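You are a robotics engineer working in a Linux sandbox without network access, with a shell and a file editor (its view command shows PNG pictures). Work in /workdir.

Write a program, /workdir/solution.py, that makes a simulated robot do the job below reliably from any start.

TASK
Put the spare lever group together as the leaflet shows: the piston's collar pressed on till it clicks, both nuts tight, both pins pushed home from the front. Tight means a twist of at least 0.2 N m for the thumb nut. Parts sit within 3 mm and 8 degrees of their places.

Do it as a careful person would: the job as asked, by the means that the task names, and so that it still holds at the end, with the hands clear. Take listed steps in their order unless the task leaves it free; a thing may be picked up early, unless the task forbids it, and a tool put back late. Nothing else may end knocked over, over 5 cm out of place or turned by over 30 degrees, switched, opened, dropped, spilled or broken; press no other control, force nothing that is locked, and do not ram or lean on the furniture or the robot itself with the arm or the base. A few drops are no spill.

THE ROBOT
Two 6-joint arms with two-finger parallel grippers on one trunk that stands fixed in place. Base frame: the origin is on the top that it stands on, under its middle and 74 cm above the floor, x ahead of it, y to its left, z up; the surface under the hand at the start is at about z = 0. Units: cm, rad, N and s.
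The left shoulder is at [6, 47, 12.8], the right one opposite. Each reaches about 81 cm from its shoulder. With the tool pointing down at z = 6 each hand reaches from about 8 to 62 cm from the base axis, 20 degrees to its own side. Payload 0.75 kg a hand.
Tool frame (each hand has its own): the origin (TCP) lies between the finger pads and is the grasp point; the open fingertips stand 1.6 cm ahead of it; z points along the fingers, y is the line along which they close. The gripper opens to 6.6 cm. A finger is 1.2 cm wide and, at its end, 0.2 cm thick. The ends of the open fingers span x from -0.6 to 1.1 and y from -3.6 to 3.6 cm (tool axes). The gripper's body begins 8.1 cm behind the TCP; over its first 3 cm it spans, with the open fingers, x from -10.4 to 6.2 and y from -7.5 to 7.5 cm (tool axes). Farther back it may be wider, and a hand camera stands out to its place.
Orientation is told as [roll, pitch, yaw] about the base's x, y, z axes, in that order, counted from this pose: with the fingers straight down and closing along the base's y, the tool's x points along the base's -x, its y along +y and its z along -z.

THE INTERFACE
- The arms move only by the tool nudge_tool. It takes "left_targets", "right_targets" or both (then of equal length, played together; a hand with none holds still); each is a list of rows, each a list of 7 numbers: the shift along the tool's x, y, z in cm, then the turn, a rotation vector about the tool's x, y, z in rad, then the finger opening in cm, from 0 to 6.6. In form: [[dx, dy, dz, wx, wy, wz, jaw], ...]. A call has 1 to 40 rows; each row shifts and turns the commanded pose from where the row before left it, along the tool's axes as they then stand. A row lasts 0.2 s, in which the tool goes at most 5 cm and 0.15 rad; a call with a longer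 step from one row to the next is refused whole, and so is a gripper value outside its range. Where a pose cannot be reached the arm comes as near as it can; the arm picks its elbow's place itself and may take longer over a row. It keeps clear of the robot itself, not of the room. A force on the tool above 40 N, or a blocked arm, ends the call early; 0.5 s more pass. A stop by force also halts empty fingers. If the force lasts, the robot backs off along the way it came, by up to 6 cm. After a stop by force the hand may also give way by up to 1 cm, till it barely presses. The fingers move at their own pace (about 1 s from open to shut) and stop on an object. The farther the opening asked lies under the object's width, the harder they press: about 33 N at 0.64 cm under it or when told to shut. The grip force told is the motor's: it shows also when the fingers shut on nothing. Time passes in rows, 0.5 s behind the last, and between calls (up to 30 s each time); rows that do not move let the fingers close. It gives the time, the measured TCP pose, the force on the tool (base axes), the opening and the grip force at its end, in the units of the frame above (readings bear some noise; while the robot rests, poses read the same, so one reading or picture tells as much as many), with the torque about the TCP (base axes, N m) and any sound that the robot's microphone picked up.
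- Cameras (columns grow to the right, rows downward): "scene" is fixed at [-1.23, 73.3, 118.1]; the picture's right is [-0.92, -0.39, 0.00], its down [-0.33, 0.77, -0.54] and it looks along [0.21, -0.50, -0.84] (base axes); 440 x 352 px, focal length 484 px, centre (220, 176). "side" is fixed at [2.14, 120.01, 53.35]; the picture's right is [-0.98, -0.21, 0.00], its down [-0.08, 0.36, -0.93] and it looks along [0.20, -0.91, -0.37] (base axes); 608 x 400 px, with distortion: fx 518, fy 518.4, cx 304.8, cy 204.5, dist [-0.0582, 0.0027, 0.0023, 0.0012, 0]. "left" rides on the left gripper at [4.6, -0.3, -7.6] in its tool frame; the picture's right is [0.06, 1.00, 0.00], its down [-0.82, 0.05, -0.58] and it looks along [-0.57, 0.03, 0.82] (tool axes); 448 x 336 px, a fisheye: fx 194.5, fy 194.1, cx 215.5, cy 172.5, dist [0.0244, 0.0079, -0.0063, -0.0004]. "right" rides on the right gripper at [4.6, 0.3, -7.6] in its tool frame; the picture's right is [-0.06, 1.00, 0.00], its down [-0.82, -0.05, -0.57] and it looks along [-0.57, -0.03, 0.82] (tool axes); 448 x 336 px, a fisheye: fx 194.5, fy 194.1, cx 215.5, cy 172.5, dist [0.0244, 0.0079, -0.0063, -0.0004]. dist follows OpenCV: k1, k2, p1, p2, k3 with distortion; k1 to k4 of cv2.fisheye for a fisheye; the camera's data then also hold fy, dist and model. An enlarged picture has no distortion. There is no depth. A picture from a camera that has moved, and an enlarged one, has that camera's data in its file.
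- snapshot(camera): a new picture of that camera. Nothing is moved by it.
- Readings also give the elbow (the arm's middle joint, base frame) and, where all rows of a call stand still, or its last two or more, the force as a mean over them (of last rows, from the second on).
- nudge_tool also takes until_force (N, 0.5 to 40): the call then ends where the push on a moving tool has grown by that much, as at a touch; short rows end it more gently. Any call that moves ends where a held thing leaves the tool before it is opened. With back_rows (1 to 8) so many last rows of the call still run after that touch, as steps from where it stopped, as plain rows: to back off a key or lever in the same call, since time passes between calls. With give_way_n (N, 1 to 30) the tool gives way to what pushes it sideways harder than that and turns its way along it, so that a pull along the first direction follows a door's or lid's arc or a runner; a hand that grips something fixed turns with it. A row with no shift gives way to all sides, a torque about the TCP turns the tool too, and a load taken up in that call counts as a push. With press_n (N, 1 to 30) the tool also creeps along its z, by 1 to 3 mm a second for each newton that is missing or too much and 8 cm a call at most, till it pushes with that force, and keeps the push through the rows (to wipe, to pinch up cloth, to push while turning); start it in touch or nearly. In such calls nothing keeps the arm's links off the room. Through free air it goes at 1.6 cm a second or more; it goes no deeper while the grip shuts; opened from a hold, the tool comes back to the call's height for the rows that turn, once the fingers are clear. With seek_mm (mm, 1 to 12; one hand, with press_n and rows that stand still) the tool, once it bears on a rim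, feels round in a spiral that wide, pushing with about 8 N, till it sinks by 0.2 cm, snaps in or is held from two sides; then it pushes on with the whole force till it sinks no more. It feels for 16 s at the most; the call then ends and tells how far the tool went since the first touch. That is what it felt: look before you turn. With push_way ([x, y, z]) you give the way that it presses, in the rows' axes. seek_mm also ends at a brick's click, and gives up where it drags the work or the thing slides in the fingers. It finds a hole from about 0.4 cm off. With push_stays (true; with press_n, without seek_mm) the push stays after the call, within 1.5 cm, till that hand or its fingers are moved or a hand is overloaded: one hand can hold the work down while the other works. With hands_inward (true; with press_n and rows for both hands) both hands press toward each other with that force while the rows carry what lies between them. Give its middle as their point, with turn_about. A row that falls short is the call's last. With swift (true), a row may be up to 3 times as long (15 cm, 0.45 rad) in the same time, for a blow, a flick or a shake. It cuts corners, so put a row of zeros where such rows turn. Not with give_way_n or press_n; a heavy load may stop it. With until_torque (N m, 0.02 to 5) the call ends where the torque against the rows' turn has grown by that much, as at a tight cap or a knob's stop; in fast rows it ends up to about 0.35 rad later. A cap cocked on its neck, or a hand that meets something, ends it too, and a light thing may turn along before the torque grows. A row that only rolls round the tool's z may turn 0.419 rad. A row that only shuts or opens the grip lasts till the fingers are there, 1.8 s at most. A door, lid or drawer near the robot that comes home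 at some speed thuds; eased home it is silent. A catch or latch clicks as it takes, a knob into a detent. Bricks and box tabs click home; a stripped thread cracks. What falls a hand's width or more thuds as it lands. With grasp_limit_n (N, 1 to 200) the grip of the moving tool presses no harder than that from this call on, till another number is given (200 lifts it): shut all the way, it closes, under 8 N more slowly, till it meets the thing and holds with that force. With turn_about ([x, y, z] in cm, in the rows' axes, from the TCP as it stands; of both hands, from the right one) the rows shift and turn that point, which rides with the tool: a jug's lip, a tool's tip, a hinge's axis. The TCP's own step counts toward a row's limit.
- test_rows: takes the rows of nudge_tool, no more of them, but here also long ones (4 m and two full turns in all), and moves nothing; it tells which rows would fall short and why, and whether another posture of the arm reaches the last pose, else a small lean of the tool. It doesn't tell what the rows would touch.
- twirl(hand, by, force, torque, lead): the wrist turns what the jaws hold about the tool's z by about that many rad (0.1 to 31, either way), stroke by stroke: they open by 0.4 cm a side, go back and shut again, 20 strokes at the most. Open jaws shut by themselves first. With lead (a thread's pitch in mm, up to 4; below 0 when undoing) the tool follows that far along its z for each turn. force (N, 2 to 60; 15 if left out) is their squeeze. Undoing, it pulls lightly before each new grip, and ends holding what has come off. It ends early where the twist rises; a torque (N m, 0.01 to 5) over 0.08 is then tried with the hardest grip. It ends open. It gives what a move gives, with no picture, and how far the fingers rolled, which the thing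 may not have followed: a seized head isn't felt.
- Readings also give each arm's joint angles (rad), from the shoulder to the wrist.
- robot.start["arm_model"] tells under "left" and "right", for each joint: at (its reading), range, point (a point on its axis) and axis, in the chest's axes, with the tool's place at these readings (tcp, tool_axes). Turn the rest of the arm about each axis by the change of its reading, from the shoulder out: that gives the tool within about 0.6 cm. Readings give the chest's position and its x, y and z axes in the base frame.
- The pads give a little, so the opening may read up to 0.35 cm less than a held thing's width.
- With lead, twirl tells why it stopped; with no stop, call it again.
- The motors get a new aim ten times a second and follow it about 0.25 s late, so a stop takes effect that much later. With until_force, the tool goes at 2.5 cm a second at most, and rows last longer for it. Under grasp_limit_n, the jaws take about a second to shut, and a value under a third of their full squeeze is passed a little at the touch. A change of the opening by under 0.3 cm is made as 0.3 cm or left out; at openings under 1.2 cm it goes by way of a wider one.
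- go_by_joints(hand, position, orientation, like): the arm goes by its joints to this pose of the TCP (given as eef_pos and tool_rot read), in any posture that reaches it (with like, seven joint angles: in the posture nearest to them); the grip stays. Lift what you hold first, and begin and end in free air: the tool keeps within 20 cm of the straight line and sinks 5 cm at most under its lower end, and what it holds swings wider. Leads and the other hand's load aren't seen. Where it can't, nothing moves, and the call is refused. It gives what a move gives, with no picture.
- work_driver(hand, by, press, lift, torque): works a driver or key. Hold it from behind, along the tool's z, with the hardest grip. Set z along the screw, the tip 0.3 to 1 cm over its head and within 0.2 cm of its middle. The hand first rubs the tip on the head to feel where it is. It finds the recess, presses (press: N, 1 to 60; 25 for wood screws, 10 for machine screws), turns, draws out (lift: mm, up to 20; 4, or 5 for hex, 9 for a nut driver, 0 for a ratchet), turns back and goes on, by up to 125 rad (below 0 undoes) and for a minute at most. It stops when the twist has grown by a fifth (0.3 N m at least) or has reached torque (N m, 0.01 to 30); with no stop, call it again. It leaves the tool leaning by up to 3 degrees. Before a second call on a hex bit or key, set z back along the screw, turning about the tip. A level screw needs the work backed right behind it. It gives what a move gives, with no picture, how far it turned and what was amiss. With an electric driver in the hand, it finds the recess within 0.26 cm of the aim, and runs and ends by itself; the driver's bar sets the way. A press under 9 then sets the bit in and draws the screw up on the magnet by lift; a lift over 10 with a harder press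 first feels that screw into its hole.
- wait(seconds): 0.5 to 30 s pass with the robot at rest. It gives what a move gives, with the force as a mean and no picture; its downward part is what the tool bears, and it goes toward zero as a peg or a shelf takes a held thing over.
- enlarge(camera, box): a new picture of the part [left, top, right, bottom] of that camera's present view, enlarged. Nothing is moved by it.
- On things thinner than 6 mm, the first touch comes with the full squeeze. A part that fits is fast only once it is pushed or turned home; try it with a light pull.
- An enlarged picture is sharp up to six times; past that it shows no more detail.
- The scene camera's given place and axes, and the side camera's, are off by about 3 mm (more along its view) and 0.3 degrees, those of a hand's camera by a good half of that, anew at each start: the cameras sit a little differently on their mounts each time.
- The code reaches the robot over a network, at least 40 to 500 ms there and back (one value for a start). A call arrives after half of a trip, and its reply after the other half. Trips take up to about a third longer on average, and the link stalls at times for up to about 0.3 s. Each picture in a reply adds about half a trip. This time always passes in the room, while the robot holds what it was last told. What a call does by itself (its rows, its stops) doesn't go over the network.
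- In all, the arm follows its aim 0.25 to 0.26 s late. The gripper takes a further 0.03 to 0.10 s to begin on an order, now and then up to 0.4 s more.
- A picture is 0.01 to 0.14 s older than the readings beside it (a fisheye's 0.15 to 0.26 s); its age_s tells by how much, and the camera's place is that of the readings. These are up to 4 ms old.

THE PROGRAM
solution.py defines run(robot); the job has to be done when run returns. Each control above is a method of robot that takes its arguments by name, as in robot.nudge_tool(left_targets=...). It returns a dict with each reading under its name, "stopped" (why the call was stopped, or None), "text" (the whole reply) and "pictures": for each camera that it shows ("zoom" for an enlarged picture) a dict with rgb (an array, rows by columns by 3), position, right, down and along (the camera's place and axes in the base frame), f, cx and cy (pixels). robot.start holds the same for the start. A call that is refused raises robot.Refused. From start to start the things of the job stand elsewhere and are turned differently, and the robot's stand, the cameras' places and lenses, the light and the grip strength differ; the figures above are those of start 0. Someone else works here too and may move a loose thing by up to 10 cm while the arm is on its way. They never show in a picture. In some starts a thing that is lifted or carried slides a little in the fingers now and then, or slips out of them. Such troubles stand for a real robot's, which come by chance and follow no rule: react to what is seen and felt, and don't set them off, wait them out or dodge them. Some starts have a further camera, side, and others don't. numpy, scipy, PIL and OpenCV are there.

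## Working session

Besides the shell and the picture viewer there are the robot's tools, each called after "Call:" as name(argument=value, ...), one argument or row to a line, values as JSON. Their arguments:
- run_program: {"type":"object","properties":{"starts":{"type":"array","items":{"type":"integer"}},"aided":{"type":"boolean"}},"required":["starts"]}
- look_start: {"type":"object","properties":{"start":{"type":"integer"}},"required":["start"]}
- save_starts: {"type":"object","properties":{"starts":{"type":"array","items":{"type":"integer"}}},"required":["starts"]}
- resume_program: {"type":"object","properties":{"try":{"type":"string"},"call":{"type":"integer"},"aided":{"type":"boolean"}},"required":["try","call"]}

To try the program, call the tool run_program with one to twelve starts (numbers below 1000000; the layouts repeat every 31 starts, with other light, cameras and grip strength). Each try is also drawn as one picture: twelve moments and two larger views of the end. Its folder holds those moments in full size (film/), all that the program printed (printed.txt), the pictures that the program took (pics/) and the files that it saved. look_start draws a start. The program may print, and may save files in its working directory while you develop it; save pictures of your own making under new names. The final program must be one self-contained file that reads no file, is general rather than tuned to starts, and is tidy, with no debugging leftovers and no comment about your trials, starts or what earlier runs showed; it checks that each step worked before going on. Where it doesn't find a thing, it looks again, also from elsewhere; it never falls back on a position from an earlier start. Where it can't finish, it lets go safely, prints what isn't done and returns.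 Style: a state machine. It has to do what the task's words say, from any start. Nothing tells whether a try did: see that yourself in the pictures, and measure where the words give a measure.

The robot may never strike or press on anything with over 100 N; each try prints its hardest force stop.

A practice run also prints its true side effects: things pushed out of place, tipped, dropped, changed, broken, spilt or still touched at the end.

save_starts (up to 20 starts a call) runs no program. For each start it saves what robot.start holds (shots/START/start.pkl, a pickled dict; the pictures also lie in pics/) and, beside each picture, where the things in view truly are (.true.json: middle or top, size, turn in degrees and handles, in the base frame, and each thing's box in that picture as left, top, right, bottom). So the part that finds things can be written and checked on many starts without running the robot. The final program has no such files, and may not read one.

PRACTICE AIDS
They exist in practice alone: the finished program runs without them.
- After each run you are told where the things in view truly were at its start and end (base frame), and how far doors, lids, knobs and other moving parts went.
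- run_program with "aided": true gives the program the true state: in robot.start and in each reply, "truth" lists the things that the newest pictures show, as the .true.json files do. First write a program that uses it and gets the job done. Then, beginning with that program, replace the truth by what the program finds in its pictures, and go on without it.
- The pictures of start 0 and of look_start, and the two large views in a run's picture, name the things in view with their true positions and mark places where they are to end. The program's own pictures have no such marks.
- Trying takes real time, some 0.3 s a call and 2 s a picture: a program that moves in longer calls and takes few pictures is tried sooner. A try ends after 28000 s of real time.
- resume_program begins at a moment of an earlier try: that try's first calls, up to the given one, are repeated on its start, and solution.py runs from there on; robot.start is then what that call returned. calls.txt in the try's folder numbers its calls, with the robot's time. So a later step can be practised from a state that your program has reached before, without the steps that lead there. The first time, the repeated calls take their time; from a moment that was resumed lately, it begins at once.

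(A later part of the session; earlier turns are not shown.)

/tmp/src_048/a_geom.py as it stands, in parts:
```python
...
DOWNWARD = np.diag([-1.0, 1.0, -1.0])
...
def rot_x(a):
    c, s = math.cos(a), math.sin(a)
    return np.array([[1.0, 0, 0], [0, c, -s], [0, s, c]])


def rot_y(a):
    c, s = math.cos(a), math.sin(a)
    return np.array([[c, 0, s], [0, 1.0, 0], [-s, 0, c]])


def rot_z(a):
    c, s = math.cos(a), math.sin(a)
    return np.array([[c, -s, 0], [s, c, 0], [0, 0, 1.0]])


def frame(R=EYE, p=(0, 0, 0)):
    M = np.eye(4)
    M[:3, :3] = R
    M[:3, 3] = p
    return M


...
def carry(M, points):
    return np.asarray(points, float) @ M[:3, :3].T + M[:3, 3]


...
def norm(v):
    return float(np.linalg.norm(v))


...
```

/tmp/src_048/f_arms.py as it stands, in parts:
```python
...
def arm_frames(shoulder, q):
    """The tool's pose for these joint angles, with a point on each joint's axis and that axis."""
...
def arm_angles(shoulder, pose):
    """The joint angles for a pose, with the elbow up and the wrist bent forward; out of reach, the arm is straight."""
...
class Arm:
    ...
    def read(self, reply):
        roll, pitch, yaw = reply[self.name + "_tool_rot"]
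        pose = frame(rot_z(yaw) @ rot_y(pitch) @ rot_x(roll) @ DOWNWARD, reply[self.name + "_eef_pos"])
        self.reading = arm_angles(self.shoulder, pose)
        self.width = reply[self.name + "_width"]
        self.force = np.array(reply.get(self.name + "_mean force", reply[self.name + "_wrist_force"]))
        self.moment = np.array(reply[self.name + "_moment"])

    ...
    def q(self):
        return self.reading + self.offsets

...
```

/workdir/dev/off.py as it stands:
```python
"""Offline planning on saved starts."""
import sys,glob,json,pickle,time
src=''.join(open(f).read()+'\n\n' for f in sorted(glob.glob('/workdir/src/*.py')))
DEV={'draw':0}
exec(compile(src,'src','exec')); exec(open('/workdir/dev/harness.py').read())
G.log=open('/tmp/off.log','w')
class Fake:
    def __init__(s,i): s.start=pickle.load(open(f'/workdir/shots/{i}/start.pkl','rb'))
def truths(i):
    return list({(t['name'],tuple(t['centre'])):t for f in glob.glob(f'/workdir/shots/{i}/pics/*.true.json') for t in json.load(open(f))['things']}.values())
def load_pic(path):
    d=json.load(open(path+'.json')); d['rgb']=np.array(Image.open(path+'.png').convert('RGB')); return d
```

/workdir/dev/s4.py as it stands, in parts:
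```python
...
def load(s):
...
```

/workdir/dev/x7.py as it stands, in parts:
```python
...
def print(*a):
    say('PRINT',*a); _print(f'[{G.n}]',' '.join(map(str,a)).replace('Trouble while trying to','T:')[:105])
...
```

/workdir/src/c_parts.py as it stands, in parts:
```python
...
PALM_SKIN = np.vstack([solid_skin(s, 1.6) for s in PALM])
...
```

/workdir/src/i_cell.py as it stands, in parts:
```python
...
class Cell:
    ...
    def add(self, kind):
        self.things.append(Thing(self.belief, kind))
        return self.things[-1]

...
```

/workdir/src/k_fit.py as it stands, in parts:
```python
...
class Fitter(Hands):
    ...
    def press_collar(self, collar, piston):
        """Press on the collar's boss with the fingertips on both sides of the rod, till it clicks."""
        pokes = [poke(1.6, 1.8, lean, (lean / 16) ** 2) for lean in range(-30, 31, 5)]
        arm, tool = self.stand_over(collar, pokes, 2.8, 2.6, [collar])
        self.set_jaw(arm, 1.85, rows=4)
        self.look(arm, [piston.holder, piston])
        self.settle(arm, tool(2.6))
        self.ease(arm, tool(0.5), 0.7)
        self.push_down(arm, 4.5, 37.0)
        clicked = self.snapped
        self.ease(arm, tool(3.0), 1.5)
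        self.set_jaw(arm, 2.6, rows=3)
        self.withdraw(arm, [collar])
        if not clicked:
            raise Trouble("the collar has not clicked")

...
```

```bash
cd /workdir; sed -i 's/self.push_down(arm, 4.5, 37.0)/self.push_down(arm, 6.5, 37.0)/' src/k_fit.py; for s in 98 107 106; do echo == $s; grep -a -A400 "STATE fasten | push a pin" runs/055_start$s/log.txt | grep -a "see pin\|STATE" | cut -c1-190; done; awk '$1>=712 && $1<=730' runs/055_start107/log.txt | cut -c1-260 | grep -av "see " | head -50
```

```text
== 98
 866 1541.0  STATE fasten | push a pin home | real 1231 cpu 101
 873 1548.3     see pin OK score 0.62 n 97 chi 0.5 off [ 0.   -0.04  0.04] [-1.8  0.1 -0. ] sd 0.25 err [ 0.76  0.28 -0.13] tilt 84.9/94 yaw 88.4/13.0 cpu 0.2
 884 1563.1     see pin OK score 0.68 n 94 chi 0.4 off [-0.02 -0.15  0.01] [-0.1 -0.   0.6] sd 0.25 err [ 0.82  0.23 -0.14] tilt 84.9/94 yaw 87.8/13.0 cpu 0.2
 885 1565.9  STATE fasten | push a pin home | real 1244 cpu 103
 891 1571.7     see pin OK score 0.61 n 95 chi 1.6 off [-0.01 -0.04  0.1 ] [-0.5  0.   0.5] sd 0.25 err [ 0.76  0.36 -0.23] tilt 86.0/94 yaw 87.5/12.0 cpu 0.2
 892 1574.4  STATE finish | push a pin home | real 1249 cpu 104
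== 107
 771 1639.3  STATE fasten | push a pin home | real 1155 cpu 86
 778 1650.5     see pin OK score 0.74 n 94 chi 1.5 off [-0.01 -0.03  0.1 ] [ 1.  -0.   0.5] sd 0.25 err [-0.05 -0.12 -0.15] tilt 85.0/94 yaw 95.9/5.0 cpu 0.2
 779 1654.1  STATE fasten | push a pin home | real 1161 cpu 87
 785 1661.7     see pin OK score 0.70 n 96 chi 1.5 off [-0.03 -0.    0.09] [ 0.3 -0.   0.4] sd 0.25 err [-0.03 -0.09 -0.2 ] tilt 85.0/94 yaw 111.1/10.0 cpu 0.1
 786 1665.0  STATE finish | push a pin home | real 1167 cpu 88
== 106
 830 1569.7  STATE fasten | push a pin home | real 1240 cpu 108
 842 1602.5     see pin OK score 0.76 n 76 chi 2.3 off [ 0.03 -0.04  0.12] [-1.4 -0.2 -0.7] sd 0.25 err [ 0.2   0.06 -0.13] tilt 86.1/94 yaw 10.7/17.0 cpu 0.2
 843 1605.5  STATE fasten | push a pin home | real 1254 cpu 110
 852 1633.2     see pin OK score 0.83 n 86 chi 4.0 off [ 0.02 -0.05  0.14] [-0.2 -0.2 -1.5] sd 0.25 err [-0.03 -0.06 -0.15] tilt 86.8/93 yaw 10.1/-137.0 cpu 0.2
 853 1636.2  STATE finish | push a pin home | real 1265 cpu 112
 712 1539.2  CHECKPOINT 17 712
 712 1539.2  STATE fetch | put a pin in | real 1098 cpu 80
 712 1539.2  take(pin,_)
 713 1541.8   . nudge r 1  pos [ 18.86 -13.54  19.32] F [ 0.7  1.5 -4.8] M [ 0.2  -0.1  -0.05] w 2.74 0.1  
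 713 1541.8   approach(right,_)
 713 1541.8    park(left)
 713 1541.8    travel(right,_,_)
 714 1547.2     . nudge r 21  pos [ 31.49 -44.53  19.27] F [ 5.3 -2.8  2.2] M [0.04 0.11 0.12] w 2.74 0.1  
 714 1547.2     check_table(right)
 716 1550.5     . nudge r 8  pos [ 31.94 -44.85   9.32] F [ 0.  -1.3  3.9] M [0.13 0.09 0.17] w 2.74 0.0  
 716 1550.5   sight(right,parts board)
 717 1550.5   sight(right,pin)
 719 1554.2   . nudge r 8  pos [ 32.07 -45.13   5.99] F [ 0.7 -0.1  3.4] M [0.17 0.02 0.15] w 2.74 0.1  
 719 1554.2  TRACE play < drive < step < settle < settle < take < fetch
 719 1554.2  CHECKPOINT t719 719
 719 1554.2  PRINT Trouble while trying to put a pin in: the right arm fell short
 719 1554.2  STATE recover | put a pin in | real 1104 cpu 80
 719 1554.2  check_load(left,_)
 719 1554.2  retreat(left)
 719 1554.2  check_load(right,_)
 719 1554.2  retreat(right)
 720 1556.0   . nudge r 3 {'grasp_limit_n': 200} pos [ 32.07 -45.19   5.89] F [ 1.5 -1.2  4.3] M [0.08 0.33 0.44] w 3.56 0.1  
 720 1556.0   withdraw(right,_)
 721 1558.3    . nudge r 6  pos [ 31.77 -44.97   8.96] F [ 0.8  1.3 -6.2] M [-0.18 -0.07 -0.18] w 3.56 0.1  
 721 1558.3  STATE fetch | put a pin in | real 1105 cpu 80
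 721 1558.3  take(pin,_)
 722 1559.8   . nudge r 1  pos [ 31.78 -45.01   9.04] F [ 0.4  0.3 -4.7] M [ 0.   -0.01 -0.08] w 2.74 0.0  
 722 1559.8   approach(right,_)
 722 1559.8    park(left)
 722 1559.8    travel(right,_,_)
 722 1559.8     check_table(right)
 723 1559.8   sight(right,parts board)
 724 1559.8   sight(right,pin)
 726 1564.4   . nudge r 7  pos [ 32.08 -45.19   6.03] F [ 1.4 -0.8  4.4] M [0.18 0.06 0.18] w 2.74 0.0  
 726 1564.4  TRACE play < drive < step < settle < settle < take < fetch
 726 1564.4  CHECKPOINT t726 726
 726 1564.4  PRINT Trouble while trying to put a pin in: the right arm fell short
 726 1564.4  STATE recover | put a pin in | real 1109 cpu 81
 726 1564.4  check_load(left,_)
 726 1564.4  retreat(left)
 726 1564.4  check_load(right,_)
 726 1564.4  retreat(right)
 727 1566.4   . nudge r 3 {'grasp_limit_n': 200} pos [ 31.98 -45.2    5.9 ] F [ 1.5 -3.   2.2] M [0.16 0.14 0.42] w 3.56 0.1  
 727 1566.4   withdraw(right,_)
 728 1568.6    . nudge r 6  pos [ 31.62 -45.04   9.09] F [ 0.2 -0.7 -6.5] M [-0.19 -0.08 -0.17] w 3.56 0.0  
 728 1568.6  STATE fetch | put a pin in | real 1110 cpu 81
 728 1568.6  take(pin,_)
 729 1570.3   . nudge r 1  pos [ 31.62 -45.05   9.1 ] F [-0.5  1.3 -6.3] M [-0.17 -0.07 -0.19] w 2.74 0.0  
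 729 1570.3   approach(right,_)
 729 1570.3    park(left)
```

```bash
cd /workdir; cat > /tmp/t.py <<'E'
import pickle,numpy as np
np.set_printoptions(precision=2,suppress=True,linewidth=200)
C=pickle.load(open('runs/055_start107/calls.pkl','rb'))
for n,name,k,r in C:
    if 714<=n<=745 and name=='nudge_tool': print(n,np.array(r['right_joint angles']),np.array(r['right_tool_rot']),np.array(r['right_elbow']),np.array(r['right_eef_pos']))
E
python3 /tmp/t.py; grep -n "719" runs/055_start107/calls.txt | head -3 | cut -c1-400; cat src/f_arms.py
```

```text
714 [-0.53 -0.47  0.    2.37  0.88  1.32  2.19] [-0.7   0.52  3.11] [ -1.09 -42.9   42.3 ] [ 31.49 -44.53  19.27]
716 [-0.52 -0.25  0.    2.57  1.02  1.04  1.82] [-0.68  0.53  3.1 ] [  4.6  -46.21  43.3 ] [ 31.94 -44.85   9.32]
719 [-0.53 -0.12  0.    2.62  1.12  0.96  1.63] [-0.68  0.53  3.09] [  7.9  -48.12  43.31] [ 32.07 -45.13   5.99]
720 [-0.53 -0.12  0.    2.62  1.13  0.96  1.64] [-0.68  0.53  3.09] [  7.99 -48.2   43.29] [ 32.07 -45.19   5.89]
721 [-0.53 -0.24  0.    2.58  1.03  1.04  1.81] [-0.69  0.52  3.09] [  4.91 -46.4   43.4 ] [ 31.77 -44.97   8.96]
722 [-0.53 -0.24  0.    2.58  1.02  1.04  1.82] [-0.68  0.52  3.09] [  4.8  -46.29  43.4 ] [ 31.78 -45.01   9.04]
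726 [-0.53 -0.13  0.    2.62  1.12  0.96  1.65] [-0.68  0.53  3.09] [  7.81 -48.1   43.3 ] [ 32.08 -45.19   6.03]
727 [-0.53 -0.13  0.    2.62  1.12  0.95  1.65] [-0.67  0.53  3.09] [  7.81 -48.1   43.3 ] [ 31.98 -45.2    5.9 ]
728 [-0.53 -0.25  0.    2.58  1.02  1.04  1.83] [-0.68  0.51  3.08] [  4.59 -46.19  43.3 ] [ 31.62 -45.04   9.09]
729 [-0.53 -0.25  0.    2.58  1.02  1.04  1.83] [-0.68  0.51  3.08] [  4.59 -46.19  43.3 ] [ 31.62 -45.05   9.1 ]
731 [-0.21 -0.28  0.    2.41  0.49  0.98  2.39] [-0.32  0.26 -2.91] [  3.4  -46.39  43.31] [ 31.67 -44.38   9.19]
734 [-0.21 -0.16  0.    2.49  0.58  0.81  2.25] [-0.33  0.27 -2.91] [  7.01 -47.19  43.39] [ 31.74 -44.36   4.58]
736 [-0.19 -0.15  0.    2.47  0.58  0.8   2.27] [-0.32  0.27 -2.9 ] [  7.41 -47.28  43.4 ] [ 32.49 -44.08   4.69]
737 [-0.17 -0.13  0.    2.45  0.58  0.79  2.28] [-0.32  0.27 -2.91] [  7.9  -47.29  43.3 ] [ 33.09 -43.8    4.65]
738 [-0.16 -0.11  0.    2.43  0.58  0.79  2.3 ] [-0.32  0.27 -2.91] [  8.51 -47.4   43.31] [ 33.71 -43.56   4.65]
739 [-0.14 -0.09  0.    2.41  0.58  0.79  2.31] [-0.32  0.27 -2.91] [  9.1  -47.51  43.21] [ 34.44 -43.32   4.69]
740 [-0.14 -0.09  0.    2.41  0.58  0.79  2.31] [-0.32  0.27 -2.91] [  9.1  -47.51  43.21] [ 34.47 -43.33   4.7 ]
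741 [-0.14 -0.09  0.    2.41  0.58  0.79  2.31] [-0.32  0.27 -2.91] [  9.1  -47.51  43.21] [ 34.47 -43.32   4.7 ]
742 [-0.16 -0.09  0.    2.41  0.58  0.81  2.29] [-0.34  0.26 -2.9 ] [  9.1  -47.51  43.21] [ 34.1  -43.52   4.75]
743 [-0.18 -0.09  0.    2.41  0.58  0.84  2.29] [-0.35  0.25 -2.9 ] [  9.1  -47.51  43.21] [ 33.68 -43.69   4.74]
745 [-0.19 -0.09  0.    2.4   0.57  0.86  2.28] [-0.36  0.24 -2.9 ] [  9.1  -47.59  43.2 ] [ 33.35 -43.88   4.78]
719:719 1554.2 s nudge_tool
# ---------------------------------------------------------------- the arms

UPPER_ARM, ELBOW_SET, FOREARM, HAND = 30.585, 0.1961, 30.0, 19.97
JOINT_LOW = np.array([-2.9, -1.6, ELBOW_SET + 0.44, -2.9, 0.3, -2.9])
JOINT_HIGH = np.array([2.9, 1.14, 2.9, 2.9, 2.12, 2.9])
JOINT_SLACK = np.array([0.1, 0.06, 0.16, 0.1, 0.06, 0.1])  # what is left beyond the limits that plans keep to
ELBOW_OUTWARD, WRIST_FROM_WAIST = 11.0, 10.0
SHOULDER_LIFTS = 144.0  # kg cm


def arm_frames(shoulder, q):
    """The tool's pose for these joint angles, with a point on each joint's axis and that axis."""
    waist = rot_z(q[0])
    forearm = waist @ rot_y(q[1] + q[2])
    elbow = shoulder + waist @ rot_y(q[1] + ELBOW_SET)[:, 2] * UPPER_ARM
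    wrist = elbow + forearm[:, 2] * FOREARM
    rolled = forearm @ rot_z(q[3])
    R = rolled @ rot_y(q[4]) @ rot_z(q[5])
    return (frame(R, wrist + R[:, 2] * HAND), [shoulder, shoulder, elbow, wrist, wrist, wrist],
            [UP, waist[:, 1], waist[:, 1], forearm[:, 2], rolled[:, 1], R[:, 2]])


def arm_angles(shoulder, pose):
    """The joint angles for a pose, with the elbow up and the wrist bent forward; out of reach, the arm is straight."""
    x, y, z = pose[:3, 3] - pose[:3, 2] * HAND - shoulder
    c = (x * x + y * y + z * z - UPPER_ARM ** 2 - FOREARM ** 2) / (2 * UPPER_ARM * FOREARM)
    bend = math.acos(min(1.0, max(-1.0, c)))
    waist = math.atan2(y, x)
    rise = math.atan2(math.hypot(x, y), z) - math.atan2(FOREARM * math.sin(bend), UPPER_ARM + FOREARM * math.cos(bend))
    N = (rot_z(waist) @ rot_y(rise + bend)).T @ pose[:3, :3]
    return np.array([waist, rise - ELBOW_SET, bend + ELBOW_SET, math.atan2(N[1, 2], N[0, 2]),
                     math.acos(min(1.0, max(-1.0, N[2, 2]))), math.atan2(N[2, 1], -N[2, 0])])


def wrist_reach(q):
    return UPPER_ARM * math.sin(q[1] + ELBOW_SET) + FOREARM * math.sin(q[1] + q[2])


def usual_band(q):
    """How far friction lets each joint trail its aim; at the shoulder that grows with the weight that it bears."""
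    return np.radians([0.14, 0.21 + 0.0194 * wrist_reach(q), 0.43, 0.13, 0.22, 0.16])


class Arm:
    """An arm whose joints stand off their readings by `offsets`, and trail their `aim` by `friction` usual bands."""

    USUAL_SAG = np.radians([0.2, 0.4, 0.4, 0.2, 0.3, 0.2])

    def __init__(self, name, start, belief):
        self.name, self.belief = name, belief
        self.shoulder = np.round(start["chest position"], 1) + start["arm_model"][name]["point"][1]
        self.offsets, self.slot = np.zeros(6), belief.enrol(self)
        belief.restart(self, np.diag([0.02, 0.015, 0.02, 0.045, 0.035, 0.035]) ** 2)
        self.jaw, self.held, self.grip_width, self.lane, self.payload = JAW_MAX, None, 0.0, UP, 0.0
        self.read(start)
        self.friction, self.drag_cov = np.ones(6), np.zeros((12, 12))
        self.drag_cov[6:, 6:] = np.diag([0.2, 0.08, 0.2, 0.2, 0.2, 0.2]) ** 2 + 0.1 ** 2
        self.forget_aim()
        self.camera = Camera(belief, name, start["pictures"][name], self)
        self.fingers = Node(belief, np.eye(4), spread(0.03, 0.03, 0.004, 0.004), self)

    def read(self, reply):
        roll, pitch, yaw = reply[self.name + "_tool_rot"]
        pose = frame(rot_z(yaw) @ rot_y(pitch) @ rot_x(roll) @ DOWNWARD, reply[self.name + "_eef_pos"])
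        self.reading = arm_angles(self.shoulder, pose)
        self.width = reply[self.name + "_width"]
        self.force = np.array(reply.get(self.name + "_mean force", reply[self.name + "_wrist_force"]))
        self.moment = np.array(reply[self.name + "_moment"])

    @property
    def q(self):
        return self.reading + self.offsets

    def band(self, q):
        return self.friction * usual_band(q)

    def pose_at(self, q):
        return arm_frames(self.shoulder, q)[0]

    def world(self):
        return self.pose_at(self.q)

    def slopes(self, point):
        slopes = np.zeros((6, len(self.belief.cov)))
        _, points, axes = arm_frames(self.shoulder, self.q)
        slopes[:, self.slot] = np.vstack([np.cross(axes, point - np.array(points)).T, np.transpose(axes)])
        return slopes

    def correct(self, step):
        self.offsets = self.offsets + step

    def burden(self, q):
        """What the shoulder bears of the arm's own weight and of the payload that plans reckon with, in kg cm."""
        outward = math.cos(q[1] + q[2]) * math.cos(q[3]) * math.sin(q[4]) + math.sin(q[1] + q[2]) * math.cos(q[4])
        return (2.2 + self.payload) * wrist_reach(q) + (0.4 + self.payload) * outward * (HAND + PINCH[2])

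    def excess(self, q):
        """The share of the slack that a posture uses up: at a joint, near the waist, with the elbow out, or in strength."""
        reading = q - self.offsets
        outward = UPPER_ARM * math.sin(q[1]) * math.sin(q[0]) * np.sign(self.shoulder[1])
        return max((np.maximum(JOINT_LOW - reading, reading - JOINT_HIGH) / JOINT_SLACK).max(),
                   (WRIST_FROM_WAIST - wrist_reach(q)) / 3, outward - ELBOW_OUTWARD, (self.burden(q) - SHOULDER_LIFTS) / 5)

    def reach(self, pose, slack=0.0):
        """The joint angles for a true pose, or None if they would use more than this share of the slack."""
        q = arm_angles(self.shoulder, pose)
        return q if self.excess(q) <= slack else None

    def outline_at(self, q, width):
        """Points on the fingers, on the rest of the hand and along the arm's middle line, in the base frame."""
        pose, points, _ = arm_frames(self.shoulder, q)
        links = np.vstack([np.linspace(points[1], points[2], 7)[4:], np.linspace(points[2], points[3], 9)])
        return carry(pose, finger_points(width)), carry(pose, PALM_SKIN), links

    def solids(self):
        pose, points, _ = arm_frames(self.shoulder, self.q)
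        solids = posed(pose, PALM + [block(-2.9, 2.5, -6.1, 6.1, -7.7, 1.6)])
        for a, b in ((points[1], points[2]), (points[2], points[3])):
            solids.append(column(5.0, -4.0, norm(b - a) + 3.0, at=frame(turn_onto(UP, unit(b - a)), a)))
        return solids

    def jacobian(self, point):
        return self.slopes(point)[:, self.slot]

    def forget_aim(self):
        """After a move that the robot ended itself, the aim is only known to lie within the band."""
        self.aim, self.way = self.reading.copy(), np.zeros(6)
        self.drag_cov[:6] = self.drag_cov[:, :6] = 0
        self.drag_cov[:6, :6] = np.diag(self.band(self.q) ** 2)

    def lose_aim(self):
        """After a move that fell short, the aim may be anywhere near."""
        self.forget_aim()
        self.doubt_aim([3.0] * 6)

    def doubt_aim(self, degrees):
        self.drag_cov[:6, :6] += np.diag(np.radians(degrees) ** 2)

    def rows_through(self, postures, speed):
        """Rows along straight lines in joint space, with the aim of each joint that moves led by its friction."""
        here = self.reading
        aims = [self.pose_at(self.aim)]
        for q in postures:
            change = q - self.offsets - here
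            self.way = np.sign(change) * (np.abs(change) > 3e-4)
            lead = self.way * self.band(q)
            for count in itertools.count(max(1, int(np.abs(change).max() / 0.14))):
                t = np.arange(1, count + 1) / count
                t = t if count < 4 or len(postures) > 4 else t - 0.1 * np.sin(2 * math.pi * t)
                leg = [self.pose_at(here + change * s + lead) for s in t]
                steps = [gap(a, b) for a, b in zip([self.pose_at(here + lead)] + leg, leg)]
                if all(norm(s[:3]) < speed and norm(s[3:]) < 0.135 for s in steps):
                    break
            aims, here = aims + leg, here + change
            self.aim = here + lead
        return rows_between(aims)

    def rows_to_rest(self):
        """A row that takes the friction's lead out of the aim, so that the joints do not creep on."""
        led, self.aim = self.aim, self.reading.copy()
        return rows_between([self.pose_at(led), self.pose_at(self.aim)])

    def scatter(self):
        """The covariance by which the joints' aim differs from call to call."""
        back = np.linalg.inv(self.jacobian(self.world()[:3, 3]))
        return back @ spread(0.06, 0.06, 0.002, 0.002) @ back.T

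    def book(self, far, free):
        """Learn from where the joints came to rest: each one that was driven trails its aim by its band."""
        scatter = self.scatter()
        self.drag_cov[:6, :6] += scatter * (0.08 if free else 0.4) + far * np.diag(self.USUAL_SAG ** 2)
        self.drag_cov[6:, 6:] += far * np.diag([0.12, 0.05, 0.12, 0.12, 0.12, 0.12]) ** 2
        driven = self.way != 0
        if driven.any():
            H = np.c_[np.eye(6), -np.diag(self.way * usual_band(self.q))][driven]
            gain = self.drag_cov @ H.T @ np.linalg.inv(H @ self.drag_cov @ H.T + scatter[driven][:, driven])
            step = gain @ (self.reading - self.aim + self.way * self.band(self.q))[driven]
            self.drag_cov -= gain @ H @ self.drag_cov
            self.aim = self.aim + step[:6]
            self.friction = np.clip(self.friction + step[6:] * free, 0.4, 1.9)

    def step_toward(self, goal, point, way, along):
        """The posture that brings `point` surest onto its goal; friction holds the joints that are not driven.

        `along` is the error along `way` that is as bad as half a millimetre across it.
        """
        here = self.world()
        spot = carry(here, point)
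        weights = np.zeros((6, 6))
        weights[:3, :3] = (EYE - np.outer(way, way)) / 0.05 + np.outer(way, way) / along
        weights[3:, 3:] = EYE / 0.009
        slopes = weights @ self.jacobian(spot)
        wanted = weights @ np.r_[carry(goal, point) - spot, gap(here, goal)[3:]]
        scatter, usual = self.scatter(), usual_band(self.q)
        shaken = np.clip(1 - 0.6 * self.band(self.q) / np.sqrt(np.diag(scatter)), 0, 1)
        options = []
        for used in itertools.product((False, True), repeat=6):
            used, change = np.array(used), np.zeros(6)
            change[used] = np.linalg.lstsq(slopes[:, used], wanted, rcond=None)[0]
            H = slopes @ (np.c_[np.eye(6), -np.diag(np.sign(change) * usual)] * used[:, None])
            S = slopes * np.where(used, 1, shaken)
            doubt = np.trace(H @ self.drag_cov @ H.T + S @ scatter @ S.T)
            options.append((norm(slopes @ change - wanted) ** 2 + doubt, change))
        return self.q + min(options, key=lambda o: o[0])[1]


def rows_between(poses):
    """The rows that take the tool from the first pose through the others."""
    steps = []
    for a, b in zip(poses, poses[1:]):
        count = int(max(norm(gap(a, b)[:3]) / 4.8, norm(gap(a, b)[3:]) / 0.148)) + 1
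        steps += [inv(blend(a, b, i / count)) @ blend(a, b, (i + 1) / count) for i in range(count)]
    return [[*map(float, s[:3, 3]), *map(float, rotvec(s[:3, :3]))] for s in steps]
```

```bash
cd /workdir; cat > /tmp/t.py <<'E'
exec(open('/workdir/dev/off.py').read())
st=Fake(0).start; print([np.round(r,2) for r in st['arm_model']['right']['range']])
def seg(p,a,b):
    t=np.clip((p-a)@(b-a)/((b-a)@(b-a)),0,1); return np.linalg.norm(p-a-t[:,None]*(b-a),axis=1).min()
rows=[]
for P in sorted(glob.glob('runs/0[45]*_start*')):
    try: C=pickle.load(open(P+'/calls.pkl','rb'))
    except Exception: continue
    short={int(l.split()[0]) for l in open(P+'/log.txt',errors='ignore') if 'PRINT' in l and 'fell short' in l}
    for n,name,k,r in C:
        if name!='nudge_tool': continue
        h='left' if 'left_targets' in k else 'right'; J=r[h+'_joint angles']
        if J[3]<2.3 and n not in short: continue
        sh=np.array([6,47 if h=='left' else -47,12.8]); ro,pi,ya=r[h+'_tool_rot']
        M=frame(rot_z(ya)@rot_y(pi)@rot_x(ro)@DOWNWARD,r[h+'_eef_pos']); q=arm_angles(sh,M); _,pts,_=arm_frames(sh,q)
        palm=carry(M,PALM_SKIN)
        rows.append((seg(palm,pts[1],pts[2]),seg(palm,sh*(1,1,0),sh),J[3],n in short,P[5:],n,q.round(2),np.round(r[h+'_eef_pos'])))
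rows.sort(key=lambda r:r[0]); seen=set()
for r in rows:
    if r[3] or (r[4] not in seen and len(seen)<10): seen.add(r[4]); print(f'{r[0]:.1f} {r[1]:.1f}',*r[2:])
rows.sort(key=lambda r:-r[2]); seen=set(); print()
for r in rows:
    if r[4] not in seen and len(seen)<6: seen.add(r[4]); print(f'{r[0]:.1f} {r[1]:.1f}',*r[2:])
E
python3 /tmp/t.py; cat src/g_plan.py
```

```text
[array([-3.05,  3.05]), array([-1.82,  1.22]), array([0., 0.]), array([0.03, 3.11]), array([-3.05,  3.05]), array([-1.83,  2.2 ]), array([-3.05,  3.05])]
8.2 8.2 2.573 False 045_start3 912 [ 1.   -0.43  2.57 -0.72  1.25 -1.89] [ 25. -41.  11.]
9.6 9.8 2.597 False 049_start14 709 [ 0.78 -0.19  2.6  -0.77  0.86 -2.18] [ 28. -40.   4.]
9.6 9.8 2.599 False 055_start107 695 [ 0.77 -0.18  2.6  -0.77  0.85 -2.18] [ 28. -40.   4.]
9.7 9.7 2.588 False 054_start86 802 [ 0.89 -0.42  2.59 -0.62  1.04 -1.9 ] [ 25. -39.   8.]
9.7 9.7 2.613 False 044_start17 480 [ 0.81 -0.39  2.61  0.    1.08  0.04] [ 16. -36.   5.]
9.9 9.8 2.592 False 046_start24 918 [ 0.9  -0.41  2.59 -0.63  1.03 -1.87] [ 25. -39.   8.]
10.1 10.0 2.601 False 047_start10 246 [-0.98 -0.25  2.6  -0.03  1.08  0.02] [13. 35.  3.]
10.1 10.1 2.594 False 055_start103 167 [-0.98 -0.24  2.59 -0.03  1.1   0.01] [13. 35.  3.]
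10.2 10.7 2.808 False 053_start48 124 [-0.88 -0.07  2.81  2.03  0.58 -2.66] [31. 33.  2.]
10.2 10.2 2.665 False 049_start6 785 [ 1.13 -0.41  2.67 -0.38  0.85 -1.72] [ 19. -33.   5.]
10.5 11.0 2.475 True 053_start57 362 [ 1.84 -0.17  2.48 -0.25  1.34 -1.5 ] [  7. -32.   6.]
10.9 10.8 2.616 True 049_start14 734 [-0.53 -0.13  2.62  1.11  0.96  1.65] [ 32. -45.   6.]
10.9 10.8 2.616 True 055_start107 726 [-0.53 -0.13  2.62  1.12  0.96  1.65] [ 32. -45.   6.]
10.9 10.8 2.618 True 055_start107 719 [-0.53 -0.12  2.62  1.12  0.96  1.64] [ 32. -45.   6.]
11.0 10.9 2.616 True 049_start14 742 [-0.53 -0.12  2.62  1.13  0.96  1.63] [ 32. -45.   6.]
18.6 34.1 1.494 True 047_start5 246 [-0.66  0.05  1.49 -0.03  2.19  0.15] [26. 31. 27.]
18.7 34.8 1.454 True 053_start43 295 [-0.88 -0.21  1.45 -0.01  2.19  0.02] [20. 30. 34.]

10.2 10.7 2.808 False 053_start48 124 [-0.88 -0.07  2.81  2.03  0.58 -2.66] [31. 33.  2.]
10.9 11.4 2.787 False 051_start31 188 [-0.7  -0.08  2.79  2.13  0.54 -2.63] [33. 35.  3.]
10.1 10.0 2.717 False 044_start17 200 [-1.15 -0.37  2.72 -0.01  0.78 -0.1 ] [12. 32.  2.]
13.3 14.1 2.698 False 055_start118 1022 [ 0.01 -0.36  2.7   0.8   0.65 -1.05] [ 28. -38.   5.]
13.5 14.2 2.69 False 049_start25 958 [ 0.02 -0.34  2.69  0.78  0.65 -1.03] [ 28. -38.   5.]
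13.7 13.0 2.669 False 053_start57 259 [ 1.2  -0.06  2.67  1.64  0.58  1.53] [  6. -16.   3.]
# ---------------------------------------------------------------- grips

class Grip:
    """The tool's pose in a part's frame, the part's width there, and how much this grip is to be avoided."""

    def __init__(self, pose, width, cost):
        self.pose, self.width, self.cost = pose, width, cost


def pinch(point, width, lean, azimuth=0.0, depth=0.0, cost=0.0, at=np.eye(4), ends=PINCH):
    """A grip from above, leaning about the line along which the fingers close; their ends go `depth` past `point`."""
    R = rot_z(azimuth) @ DOWNWARD @ rot_y(math.radians(lean))
    return Grip(at @ frame(R, point + R @ (depth * UP - ends)), width, cost)


def poke(z, width, lean, cost, at=np.eye(4)):
    """A pose of the fingers in which the lower corners of their ends bear on a face at height z."""
    return pinch((0, 0, z), width, lean, cost=cost, at=at, ends=PINCH - (0.45 * np.clip(lean / 10, -1, 1), 0, 0))


ON_ROLL_AXIS = PINCH * (0, 0, 1)
USUAL_LEANS = (0, 8, -8, 16, -16, 24, -24, 32, -32, -40)
HEAD_UP = frame(rot_x(math.pi))  # a pin's frame, turned over
PIN_LEANS = [(sign * lean, ((lean - 50) / 40) ** 2 + tip_hidden)
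             for lean in (75, 65, 55, 45, 30, 15) for sign, tip_hidden in ((-1, 0), (1, 0.7))]


def grips_for(kind, pose):
    """The grips for a part of this kind that lies at this pose."""
    def upright(z, width, leans=USUAL_LEANS, x=0.0, y=0.0, cost=0.0, depth=0.0, **more):
        return [pinch((x, y, z + (0 if depth else 0.45 * abs(math.sin(math.radians(lean))))), width, lean, depth=depth,
                      cost=cost + (lean / 30) ** 2, **more) for lean in leans]

    if kind in TIPPED and not stands_up(pose):
        heights, width, depth = ((3.4,), 5.43, 0.9) if kind is LINER else ((4.3, 7.5), 1.6, 0.6)
        return [pinch((0, 0, z), width, sign * lean, math.pi / 2, depth, ((lean - 45) / 50) ** 2 + z - heights[0])
                for z in heights for lean in range(30, 121, 10) for sign in (1, -1)]
    if kind is LINER:
        return upright(6.25, 6.0, depth=1.1)
    if kind is PISTON:
        return upright(11.45, 0.8) + [g for a in range(12) for g in upright(9.6, 1.6, azimuth=a * math.pi / 12, cost=0.6)]
    if kind in (SEAL, SPACER):
        return upright(0.25, 2 * kind.high[0])
    if kind is COLLAR:
        return upright(0.7, 2.7)
    if kind is NUT:
        return upright(0.6, 2.6, ends=ON_ROLL_AXIS)
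    if kind is COVER:
        return [g for y in np.arange(-3.5, 3.6, 0.5) for g in upright(
            0.25, 5.8, range(-45, 36, 5), y=y, azimuth=math.pi / 2, cost=(y / 2) ** 2)]
    if kind is LEVER:
        return [g for a in (0, math.pi) for g in upright(-0.3, 1.68, x=1.7, azimuth=a)]
    return [pinch((0, 0, 0.95), 1.38, lean, depth=0.35, cost=cost, at=HEAD_UP) for lean, cost in PIN_LEANS]


def turns_of(kind, count=24):
    """The turns about its z that leave a part as it is."""
    return [flat(0, 0, 0, a) for a in np.linspace(0, 2 * math.pi, kind.symmetry or count, endpoint=False)]


# ---------------------------------------------------------------- postures and ways

FINGER_ROOM = np.tile(np.minimum(0.25 * (PINCH[2] - FINGER_SKIN[:, 2]), 1.2) + 0.1, 2)
LINK_RADIUS, FREE_AIR, TRAVEL_HEIGHTS = 4.5, 1.8, (17.5, 20.5, 24.0, 28.5)
NO_LOAD = np.zeros((0, 3))
BETWEEN_FINGERS = PINCH - np.outer(np.arange(0, 8, 1.5), UP)


def posture_cost(arm, q):
    """Low for postures far from the arm's limits, above all from a straight elbow, with the forearm little rolled."""
    near = np.r_[np.minimum(q - JOINT_LOW, JOINT_HIGH - q) / (0.3, 0.2, 0.3, 0.3, 0.3, 0.4),
                 (SHOULDER_LIFTS - arm.burden(q)) / 12]
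    straight = max(0.0, 1.0 + ELBOW_SET - q[2])
    return float((np.maximum(1 - near, 0) ** 2).sum() + 14 * straight ** 2 + 0.03 * q[5] ** 2 + 0.2 * q[3] ** 2)


def link_clearance(arm, links, room):
    away = np.linalg.norm(links[:, :2] - arm.shoulder[:2], axis=1) > 18
    return room.distance(links[away], 10.0).min() - LINK_RADIUS if away.any() else 5.0


def elbow_room(arm, q, width, room, own=None):
    """The least share of the room that each part of the hand would like; `own` is the thing between the fingers."""
    fingers, palm, links = arm.outline_at(q, width)
    shares = [(room.distance(fingers, 2.0) / FINGER_ROOM).min(), room.distance(palm, 3.0).min() / 2.5,
              link_clearance(arm, links, room) / 2.5]
    return min(shares + ([own.distance(palm, 1.5).min() / 1.0] if own else []))


def clearance(arm, q, width, room, load):
    fingers, palm, links = arm.outline_at(q, width)
    points = np.vstack([fingers[::3], palm, carry(arm.pose_at(q), np.vstack([load, BETWEEN_FINGERS]))])
    return min(room.distance(points).min(), link_clearance(arm, links, room) + 1.0)


def leaned_into_reach(arm, tool, pivot, bend=0.62):
    """The posture for a pose, with the hand leaning about `pivot` if it has to, to reach it or to keep the elbow's `bend`."""
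    axis = unit(np.cross(pivot - arm.shoulder, UP)) * np.sign(norm((pivot - arm.shoulder)[:2]) - 32)
    for lean in np.radians(np.arange(0, 39, 1.5)):
        q = arm.reach(shift(*pivot) @ frame(rot(axis * lean)) @ shift(*-pivot) @ tool)
        if q is not None and q[2] > ELBOW_SET + bend:
            return q
    return None


def way_out(arm, tool, back, width, room, load=NO_LOAD, rise=0.0):
    """Postures from a pose out into free air: straight by `back`, then up by `rise` at least. None if there is no way."""
    way = [arm.reach(shift(*back * t) @ tool, 0.8) for t in np.linspace(0, 1, int(norm(back) / 1.5) + 2)]
    if any(q is None for q in way):
        return None
    tool = shift(*back) @ tool
    hanging = carry(tool, np.vstack([load, PINCH]))
    pivot = np.r_[carry(tool, PINCH)[:2], hanging[:, 2].min()]
    for height in np.arange(1.5, 26, 1.5):
        q = leaned_into_reach(arm, shift(z=height) @ tool, pivot + UP * height)
        if q is None or elbow_room(arm, q, width, room) < 0.15:
            return None
        way.append(q)
        if height >= rise and clearance(arm, q, width, room, load) >= FREE_AIR:
            return way
    return None


class Stand:
    """How an arm stands to hold a part at some pose: the part's turn, the way out from there, and the cost."""

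    def __init__(self, turn, way, cost):
        self.turn, self.way, self.cost = turn, way, cost


def best_stand(arm, pose, kind, grip, back, width, room, loaded, limit=9.0, slack=0.0):
    """The best way to hold a part of this kind at `pose` with this grip, or None."""
    options = []
    for turn in turns_of(kind):
        q, drawn_back = (arm.reach(shift(*back * t) @ pose @ turn @ grip.pose, slack) for t in (0, 1))
        if q is not None and drawn_back is not None:
            options.append((max(posture_cost(arm, q), posture_cost(arm, drawn_back)), q, turn))
    own = Room(posed(pose, kind.solids), table=False)
    load = carry(inv(grip.pose), kind.points) if loaded else NO_LOAD
    options.sort(key=lambda o: o[0])
    rated = []
    for _ in range(6):
        while options and options[0][0] < min([limit] + [r[0] for r in rated]):
            cost, q, turn = options.pop(0)
            share = elbow_room(arm, q, width, room, own)
            if share > 0.15:
                rated.append((cost + 4 * max(0.0, 1 - share) ** 2 + 20 * max(0.0, 0.27 - share), turn))
        rated.sort(key=lambda r: r[0])
        if not rated or rated[0][0] >= limit:
            break
        cost, turn = rated.pop(0)
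        way = way_out(arm, pose @ turn @ grip.pose, back, width, room, load)
        if way and any(way_up(arm, way[-1], width, room, load, height, 1.8) for height in TRAVEL_HEIGHTS[1:3]):
            return Stand(turn, way, cost)
    return None


def lowest(arm, q, load):
    return carry(arm.pose_at(q), np.vstack([load, PINCH]))[:, 2].min()


def lifted(arm, q, load, height):
    """The posture with the hand straight above, leaning if it has to, and all that hangs above `height`."""
    tool, rise = arm.pose_at(q), height - lowest(arm, q, load)
    above = leaned_into_reach(arm, shift(z=rise) @ tool, carry(tool, PINCH) + UP * rise) if rise > 0 else q
    return swung_up(arm, q, load, height) if above is None or np.abs(above - q).max() > 1.0 else above


def swung_up(arm, q, load, height):
    """The posture with the arm swung up about the shoulder till all that hangs is above `height`."""
    q = q.copy()
    while lowest(arm, q, load) < height and q[1] > JOINT_LOW[1] + 0.3:
        q[1] -= 0.03
        q[4] = min(q[4] + 0.03, max(q[4], JOINT_HIGH[4] - 0.05))
        if q[1] + q[2] > 2.2:
            q[2] -= 0.03
            q[4] = min(q[4] + 0.03, JOINT_HIGH[4] - 0.05)
    return q


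def free_way(arm, postures, width, room, load, margin):
    """Whether straight lines in joint space through these postures keep clear by `margin`, or less near the ends."""
    ends = [(arm.pose_at(q)[:3, 3], clearance(arm, q, width, room, load) - 0.4) for q in (postures[0], postures[-1])]
    slack = max(0.3, arm.excess(postures[0]), arm.excess(postures[-1]))
    for a, b in zip(postures, postures[1:]):
        count = int(np.abs((b - a) * (55, 55, 40, 20, 20, 12)).max() / 2.0) + 1
        for t in np.arange(1, count + 1) / count:
            q = a + (b - a) * t
            wanted = min([margin] + [spare + 0.2 * norm(arm.pose_at(q)[:3, 3] - end) for end, spare in ends])
            if arm.excess(q) > slack + 0.01 or clearance(arm, q, width, room, load) < wanted:
                return False
    return True


def way_up(arm, q, width, room, load, height, margin):
    """Postures from `q` in free air up to a height, by a step aside if something overhangs. None if there is no way."""
    def climbs():
        yield [lifted(arm, q, load, height)]
        yield [swung_up(arm, q, load, height)]
        for distance, angle in itertools.product((3, 6, 10), np.arange(8) * math.pi / 4):
            aside = arm.reach(shift(*rot_z(angle)[:, 0] * distance + UP * 1.5) @ arm.pose_at(q))
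            if aside is not None:
                yield [aside, lifted(arm, aside, load, height)]

    for stops in climbs():
        if (arm.excess(stops[-1]) <= max(0.3, arm.excess(q)) and clearance(arm, stops[-1], width, room, load) > margin
                and free_way(arm, [q, *stops], width, room, load, margin)):
            return stops
    return None


def route(arm, goal, width, room, load):
    """The postures up and over the top of what stands on the table, and those down to `goal`; None if there is no way."""
    start = arm.q
    if norm(arm.pose_at(start)[:3, 3] - arm.pose_at(goal)[:3, 3]) < 7 and free_way(arm, [start, goal], width, room, load, 3.0):
        return [], [goal]
    for margin, height in itertools.product((3.0, 1.5), TRAVEL_HEIGHTS):
        up = way_up(arm, start, width, room, load, height, margin)
        down = up and way_up(arm, goal, width, room, load, height, margin)
        for pull in (0, 0.3, 0.6) if down else ():
            drawn = [np.clip(swung_up(arm, q + (0, -pull, pull, 0, 0, 0), load, height), JOINT_LOW, JOINT_HIGH)
                     for q in (up[-1], down[-1]) if pull]
            if free_way(arm, [up[-1], *drawn, down[-1]], width, room, load, margin):
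                return [*up, *drawn, down[-1]], [*down[:-1], goal]
    return None
```

```bash
cd /workdir; awk '$1>=782 && $1<=792' runs/055_start102/log.txt | cut -c1-175 | grep -a "see \|nudge\|PRINT" ; echo; awk '$1>=799 && $1<=808' runs/055_start104/log.txt | cut -c1-175 | grep -a "see \|nudge\|PRINT"; echo; awk '$1>=166 && $1<=172' runs/055_start95/log.txt | cut -c1-175 | grep -a "see \|nudge\|PRINT"
```

```text
 782 1282.0     . nudge r 3  pos [ 29.46 -34.39   3.9 ] F [ 5.2  1.9 -1.7] M [0.16 0.06 0.18] w 1.34 3.9  
 783 1283.2     . nudge r 3  pos [ 28.89 -34.48   3.9 ] F [ 1.  -2.1 -2.3] M [0.22 0.03 0.18] w 1.34 4.2  
 784 1283.2      see parts board OK score 0.69 n 476 chi 3.4 off [0.12 0.73 0.06] [-0.6  0.2  1.2] sd 0.50 err [-0.17 -0.1   0.  ] tilt 0.2/0 yaw -90.5/-90.0 cpu 0.6
 784 1283.2      see pin OK score 0.64 n 74 chi 0.2 off [-0.   -0.01 -0.06] [ 0.9 -0.1  0.2] sd 0.14 err [-0.15 -0.19 -0.03] tilt 86.2/87 yaw -30.5/-91.0 cpu 0.1
 785 1285.2     . nudge r 3  pos [ 29.24 -34.49   3.91] F [-1.7  2.   0.4] M [-0.12  0.   -0.16] w 1.34 4.3  
 786 1286.4     . nudge r 3  pos [ 29.81 -34.53   3.85] F [-1.4  1.7  0.5] M [-0.1  -0.04 -0.17] w 1.34 3.4  
 787 1287.6     . nudge r 3  pos [ 30.22 -34.51   3.82] F [-2.4  1.3  0.4] M [-0.15 -0.04 -0.18] w 1.34 3.8  
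 788 1288.8     . nudge r 3  pos [ 30.73 -34.53   3.81] F [-2.8  1.  -0.7] M [-0.1  -0.04 -0.17] w 1.34 3.7  
 789 1289.6     . nudge r 1  pos [ 30.73 -34.53   3.81] F [0.4 2.8 0.4] M [-0.06  0.01 -0.09] w 1.34 3.2  
 790 1291.0     . nudge r 3 {'grasp_limit_n': 200} pos [ 30.74 -34.53   3.83] F [ 1.8  2.  -0.7] M [0.13 0.12 0.02] w 2.74 0.1  
 791 1293.8      . nudge r 11  pos [ 27.66 -34.72   6.76] F [ 0.2 -0.8 -6.3] M [0.17 0.03 0.15] w 2.74 0.0  
 791 1293.8  PRINT Trouble while trying to put a pin in: the pin does not come out
 792 1295.2   . nudge r 3 {'grasp_limit_n': 200} pos [ 27.69 -34.68   6.85] F [-0.3  0.4 -5.8] M [-0.05 -0.04  0.  ] w 3.54 0.0  

 799 1371.5     . nudge r 3  pos [ 23.15 -28.77   4.22] F [ 1.4 -1.5  0.1] M [-0.03 -0.03  0.07] w 1.32 6.1  
 800 1372.8     . nudge r 3  pos [ 22.59 -28.44   4.18] F [-0.6 -4.3 -0.2] M [0.24 0.02 0.14] w 1.32 5.8  
 801 1372.8      see parts board OK score 0.72 n 334 chi 0.9 off [-0.05  0.27 -0.04] [-0.3 -0.1  0.7] sd 0.50 err [-0.03 -0.04  0.  ] tilt 0.1/0 yaw -123.3/-123.0 cpu 0.6
 801 1372.8      see pin OK score 0.76 n 79 chi 0.7 off [ 0.02 -0.02  0.04] [ 0.4 -0.   0.8] sd 0.14 err [-0.03 -0.03 -0.12] tilt 91.1/89 yaw -61.5/-122.0 cpu 0.0
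 802 1374.8     . nudge r 3  pos [ 22.84 -28.63   4.22] F [-1.3 -0.1  0. ] M [-0.02  0.01 -0.11] w 1.32 6.2  
 803 1376.2     . nudge r 4  pos [ 23.48 -28.96   4.18] F [-1.5 -0.5 -0.7] M [-0.2  -0.02 -0.22] w 1.32 5.7  
 804 1377.4     . nudge r 3  pos [ 23.82 -29.11   4.15] F [-3.1 -0.1 -0.1] M [-0.24 -0.02 -0.2 ] w 1.32 6.0  
 805 1378.7     . nudge r 3  pos [ 24.38 -29.34   4.13] F [-2.6 -0.3  0.5] M [-0.24 -0.05 -0.08] w 1.32 5.7  
 806 1379.5     . nudge r 1  pos [ 24.4  -29.34   4.14] F [-2.3 -1.6  0. ] M [-0.01 -0.06 -0.01] w 1.32 5.4  
 807 1380.9     . nudge r 3 {'grasp_limit_n': 200} pos [ 24.42 -29.3    4.15] F [-0.9 -3.7 -1.6] M [0.19 0.04 0.04] w 2.83 0.1  
 808 1383.3      . nudge r 9  pos [ 22.36 -27.96   7.18] F [ 0.5 -0.5 -6.5] M [0.26 0.01 0.14] w 2.83 0.1  
 808 1383.3  PRINT Trouble while trying to put a pin in: the pin does not come out

 166  215.2   . nudge l 7  pos [36.49 32.44  2.95] F [ 1.9 -0.7  3.4] M [0.07 0.24 0.  ] w 6.19 0.1  
 167  215.2      see seal OK score 0.55 n 900 chi 1.2 off [ 0.  0. -0.] [-0.7  0.   0. ] sd 0.11 err [-0.01 -0.1  -0.06] tilt 0.1/0 yaw -0.0/53.0 cpu 0.3
 168  216.7   . nudge l 2  pos [36.48 32.63  2.67] F [-2.3  1.2  2.3] M [-0.06  0.06  0.02] w 6.19 0.1  
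 169  218.1    . nudge l 4  pos [36.43 32.58  1.89] F [ 1.6 -1.1  4.1] M [ 0.14  0.18 -0.06] w 6.19 0.1  
 170  219.1    . nudge l 2  pos [36.37 32.58  1.69] F [ 2.1 -0.5  2.2] M [-0.01 -0.01 -0.04] w 6.19 0.1  
 171  219.9   . nudge l 1  pos [36.36 32.58  1.69] F [ 3.7 -1.   0.4] M [0.1  0.19 0.02] w 6.19 0.0  
 172  222.6   . nudge l 1 {'grasp_limit_n': 4.0} pos [36.37 32.55  1.67] F [ 2.7 -1.4  0.5] M [0.05 0.16 0.04] w 4.16 1.4  
 172  222.6  PRINT Trouble while trying to put the first seal on: the grip on the seal is 4.16 cm wide
```

```bash
cd /workdir; awk '$1>=873 && $1<=885' runs/055_start98/log.txt | cut -c1-175 | grep -a "see \|nudge\|PRINT"; for P in runs/05[45]_start*; do grep -a -A400 "STATE fasten | push a pin" $P/log.txt | grep -a "see pin" | wc -l; done | tr '\n' ' '
```

```text
 873 1548.3     see lever OK score 0.82 n 487 chi 0.7 off [ 0.02 -0.01 -0.02] [-0.   0.1  0.1] sd 0.04 err [ 0.81  0.29 -0.03] tilt 0.1/0 yaw 12.5/12.0 cpu 0.2
 873 1548.3     see pin OK score 0.62 n 97 chi 0.5 off [ 0.   -0.04  0.04] [-1.8  0.1 -0. ] sd 0.25 err [ 0.76  0.28 -0.13] tilt 84.9/94 yaw 88.4/13.0 cpu 0.2
 874 1550.9   . nudge r 3  pos [ 33.69 -13.75  14.86] F [2.  1.3 0.1] M [0.05 0.08 0.07] w 0.0 18.6  
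 875 1552.3   . nudge r 3  pos [ 33.51 -12.78  14.77] F [-5.9 -5.2 -0.9] M [-0.09  0.06  0.08] w 0.0 19.5  
 876 1553.4    . nudge r 2  pos [ 33.39 -12.64  14.81] F [-3.3 -2.8 -1.1] M [-0.11  0.1   0.13] w 0.0 19.3  
 877 1554.7    . nudge r 3  pos [ 33.33 -12.22  14.9 ] F [-0.6 -1.6 -0.8] M [-0.04  0.24  0.16] w 0.0 19.2  
 878 1555.9    . nudge r 2  pos [ 33.19 -12.1   14.8 ] F [-2.6 -3.7 -2.7] M [-0.06  0.21  0.09] w 0.0 18.9  
 879 1557.0    . nudge r 2  pos [ 33.26 -12.33  14.85] F [-4.6 -2.  -2.5] M [ 0.06 -0.25 -0.11] w 0.0 19.1  
 880 1558.2    . nudge r 2  pos [ 33.45 -12.48  14.89] F [-0.4  0.6 -1.6] M [ 0.08 -0.23 -0.11] w 0.0 19.0  
 881 1560.2    . nudge r 6  pos [ 33.74 -13.41  14.92] F [ 0.1  1.3 -0.9] M [ 0.05 -0.22 -0.09] w 0.0 19.4  
 882 1561.3    . nudge r 2  pos [ 33.64 -13.56  14.88] F [-4.9 -3.  -3.2] M [ 0.1  -0.18 -0.13] w 0.0 18.6  
 883 1563.1   . nudge r 3  pos [ 33.68 -13.62  14.86] F [-2.5 -2.3 -0.7] M [0.03 0.02 0.01] w 2.4 0.1  
 884 1563.1     see lever OK score 0.81 n 483 chi 0.3 off [-0.01 -0.    0.01] [-0.1  0.   0. ] sd 0.05 err [ 0.81  0.29 -0.03] tilt 0.1/0 yaw 12.5/12.0 cpu 0.2
 884 1563.1     see pin OK score 0.68 n 94 chi 0.4 off [-0.02 -0.15  0.01] [-0.1 -0.   0.6] sd 0.25 err [ 0.82  0.23 -0.14] tilt 84.9/94 yaw 87.8/13.0 cpu 0.2
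 885 1565.9    . nudge r 6  pos [ 33.83 -14.02  17.63] F [ 1.2  1.4 -5. ] M [ 0.17 -0.14 -0.14] w 2.4 0.1  
4 2 0 3 3 3 0 4 3 4 4 3 3 4 2 2 3 4 3 3 3 2 
```

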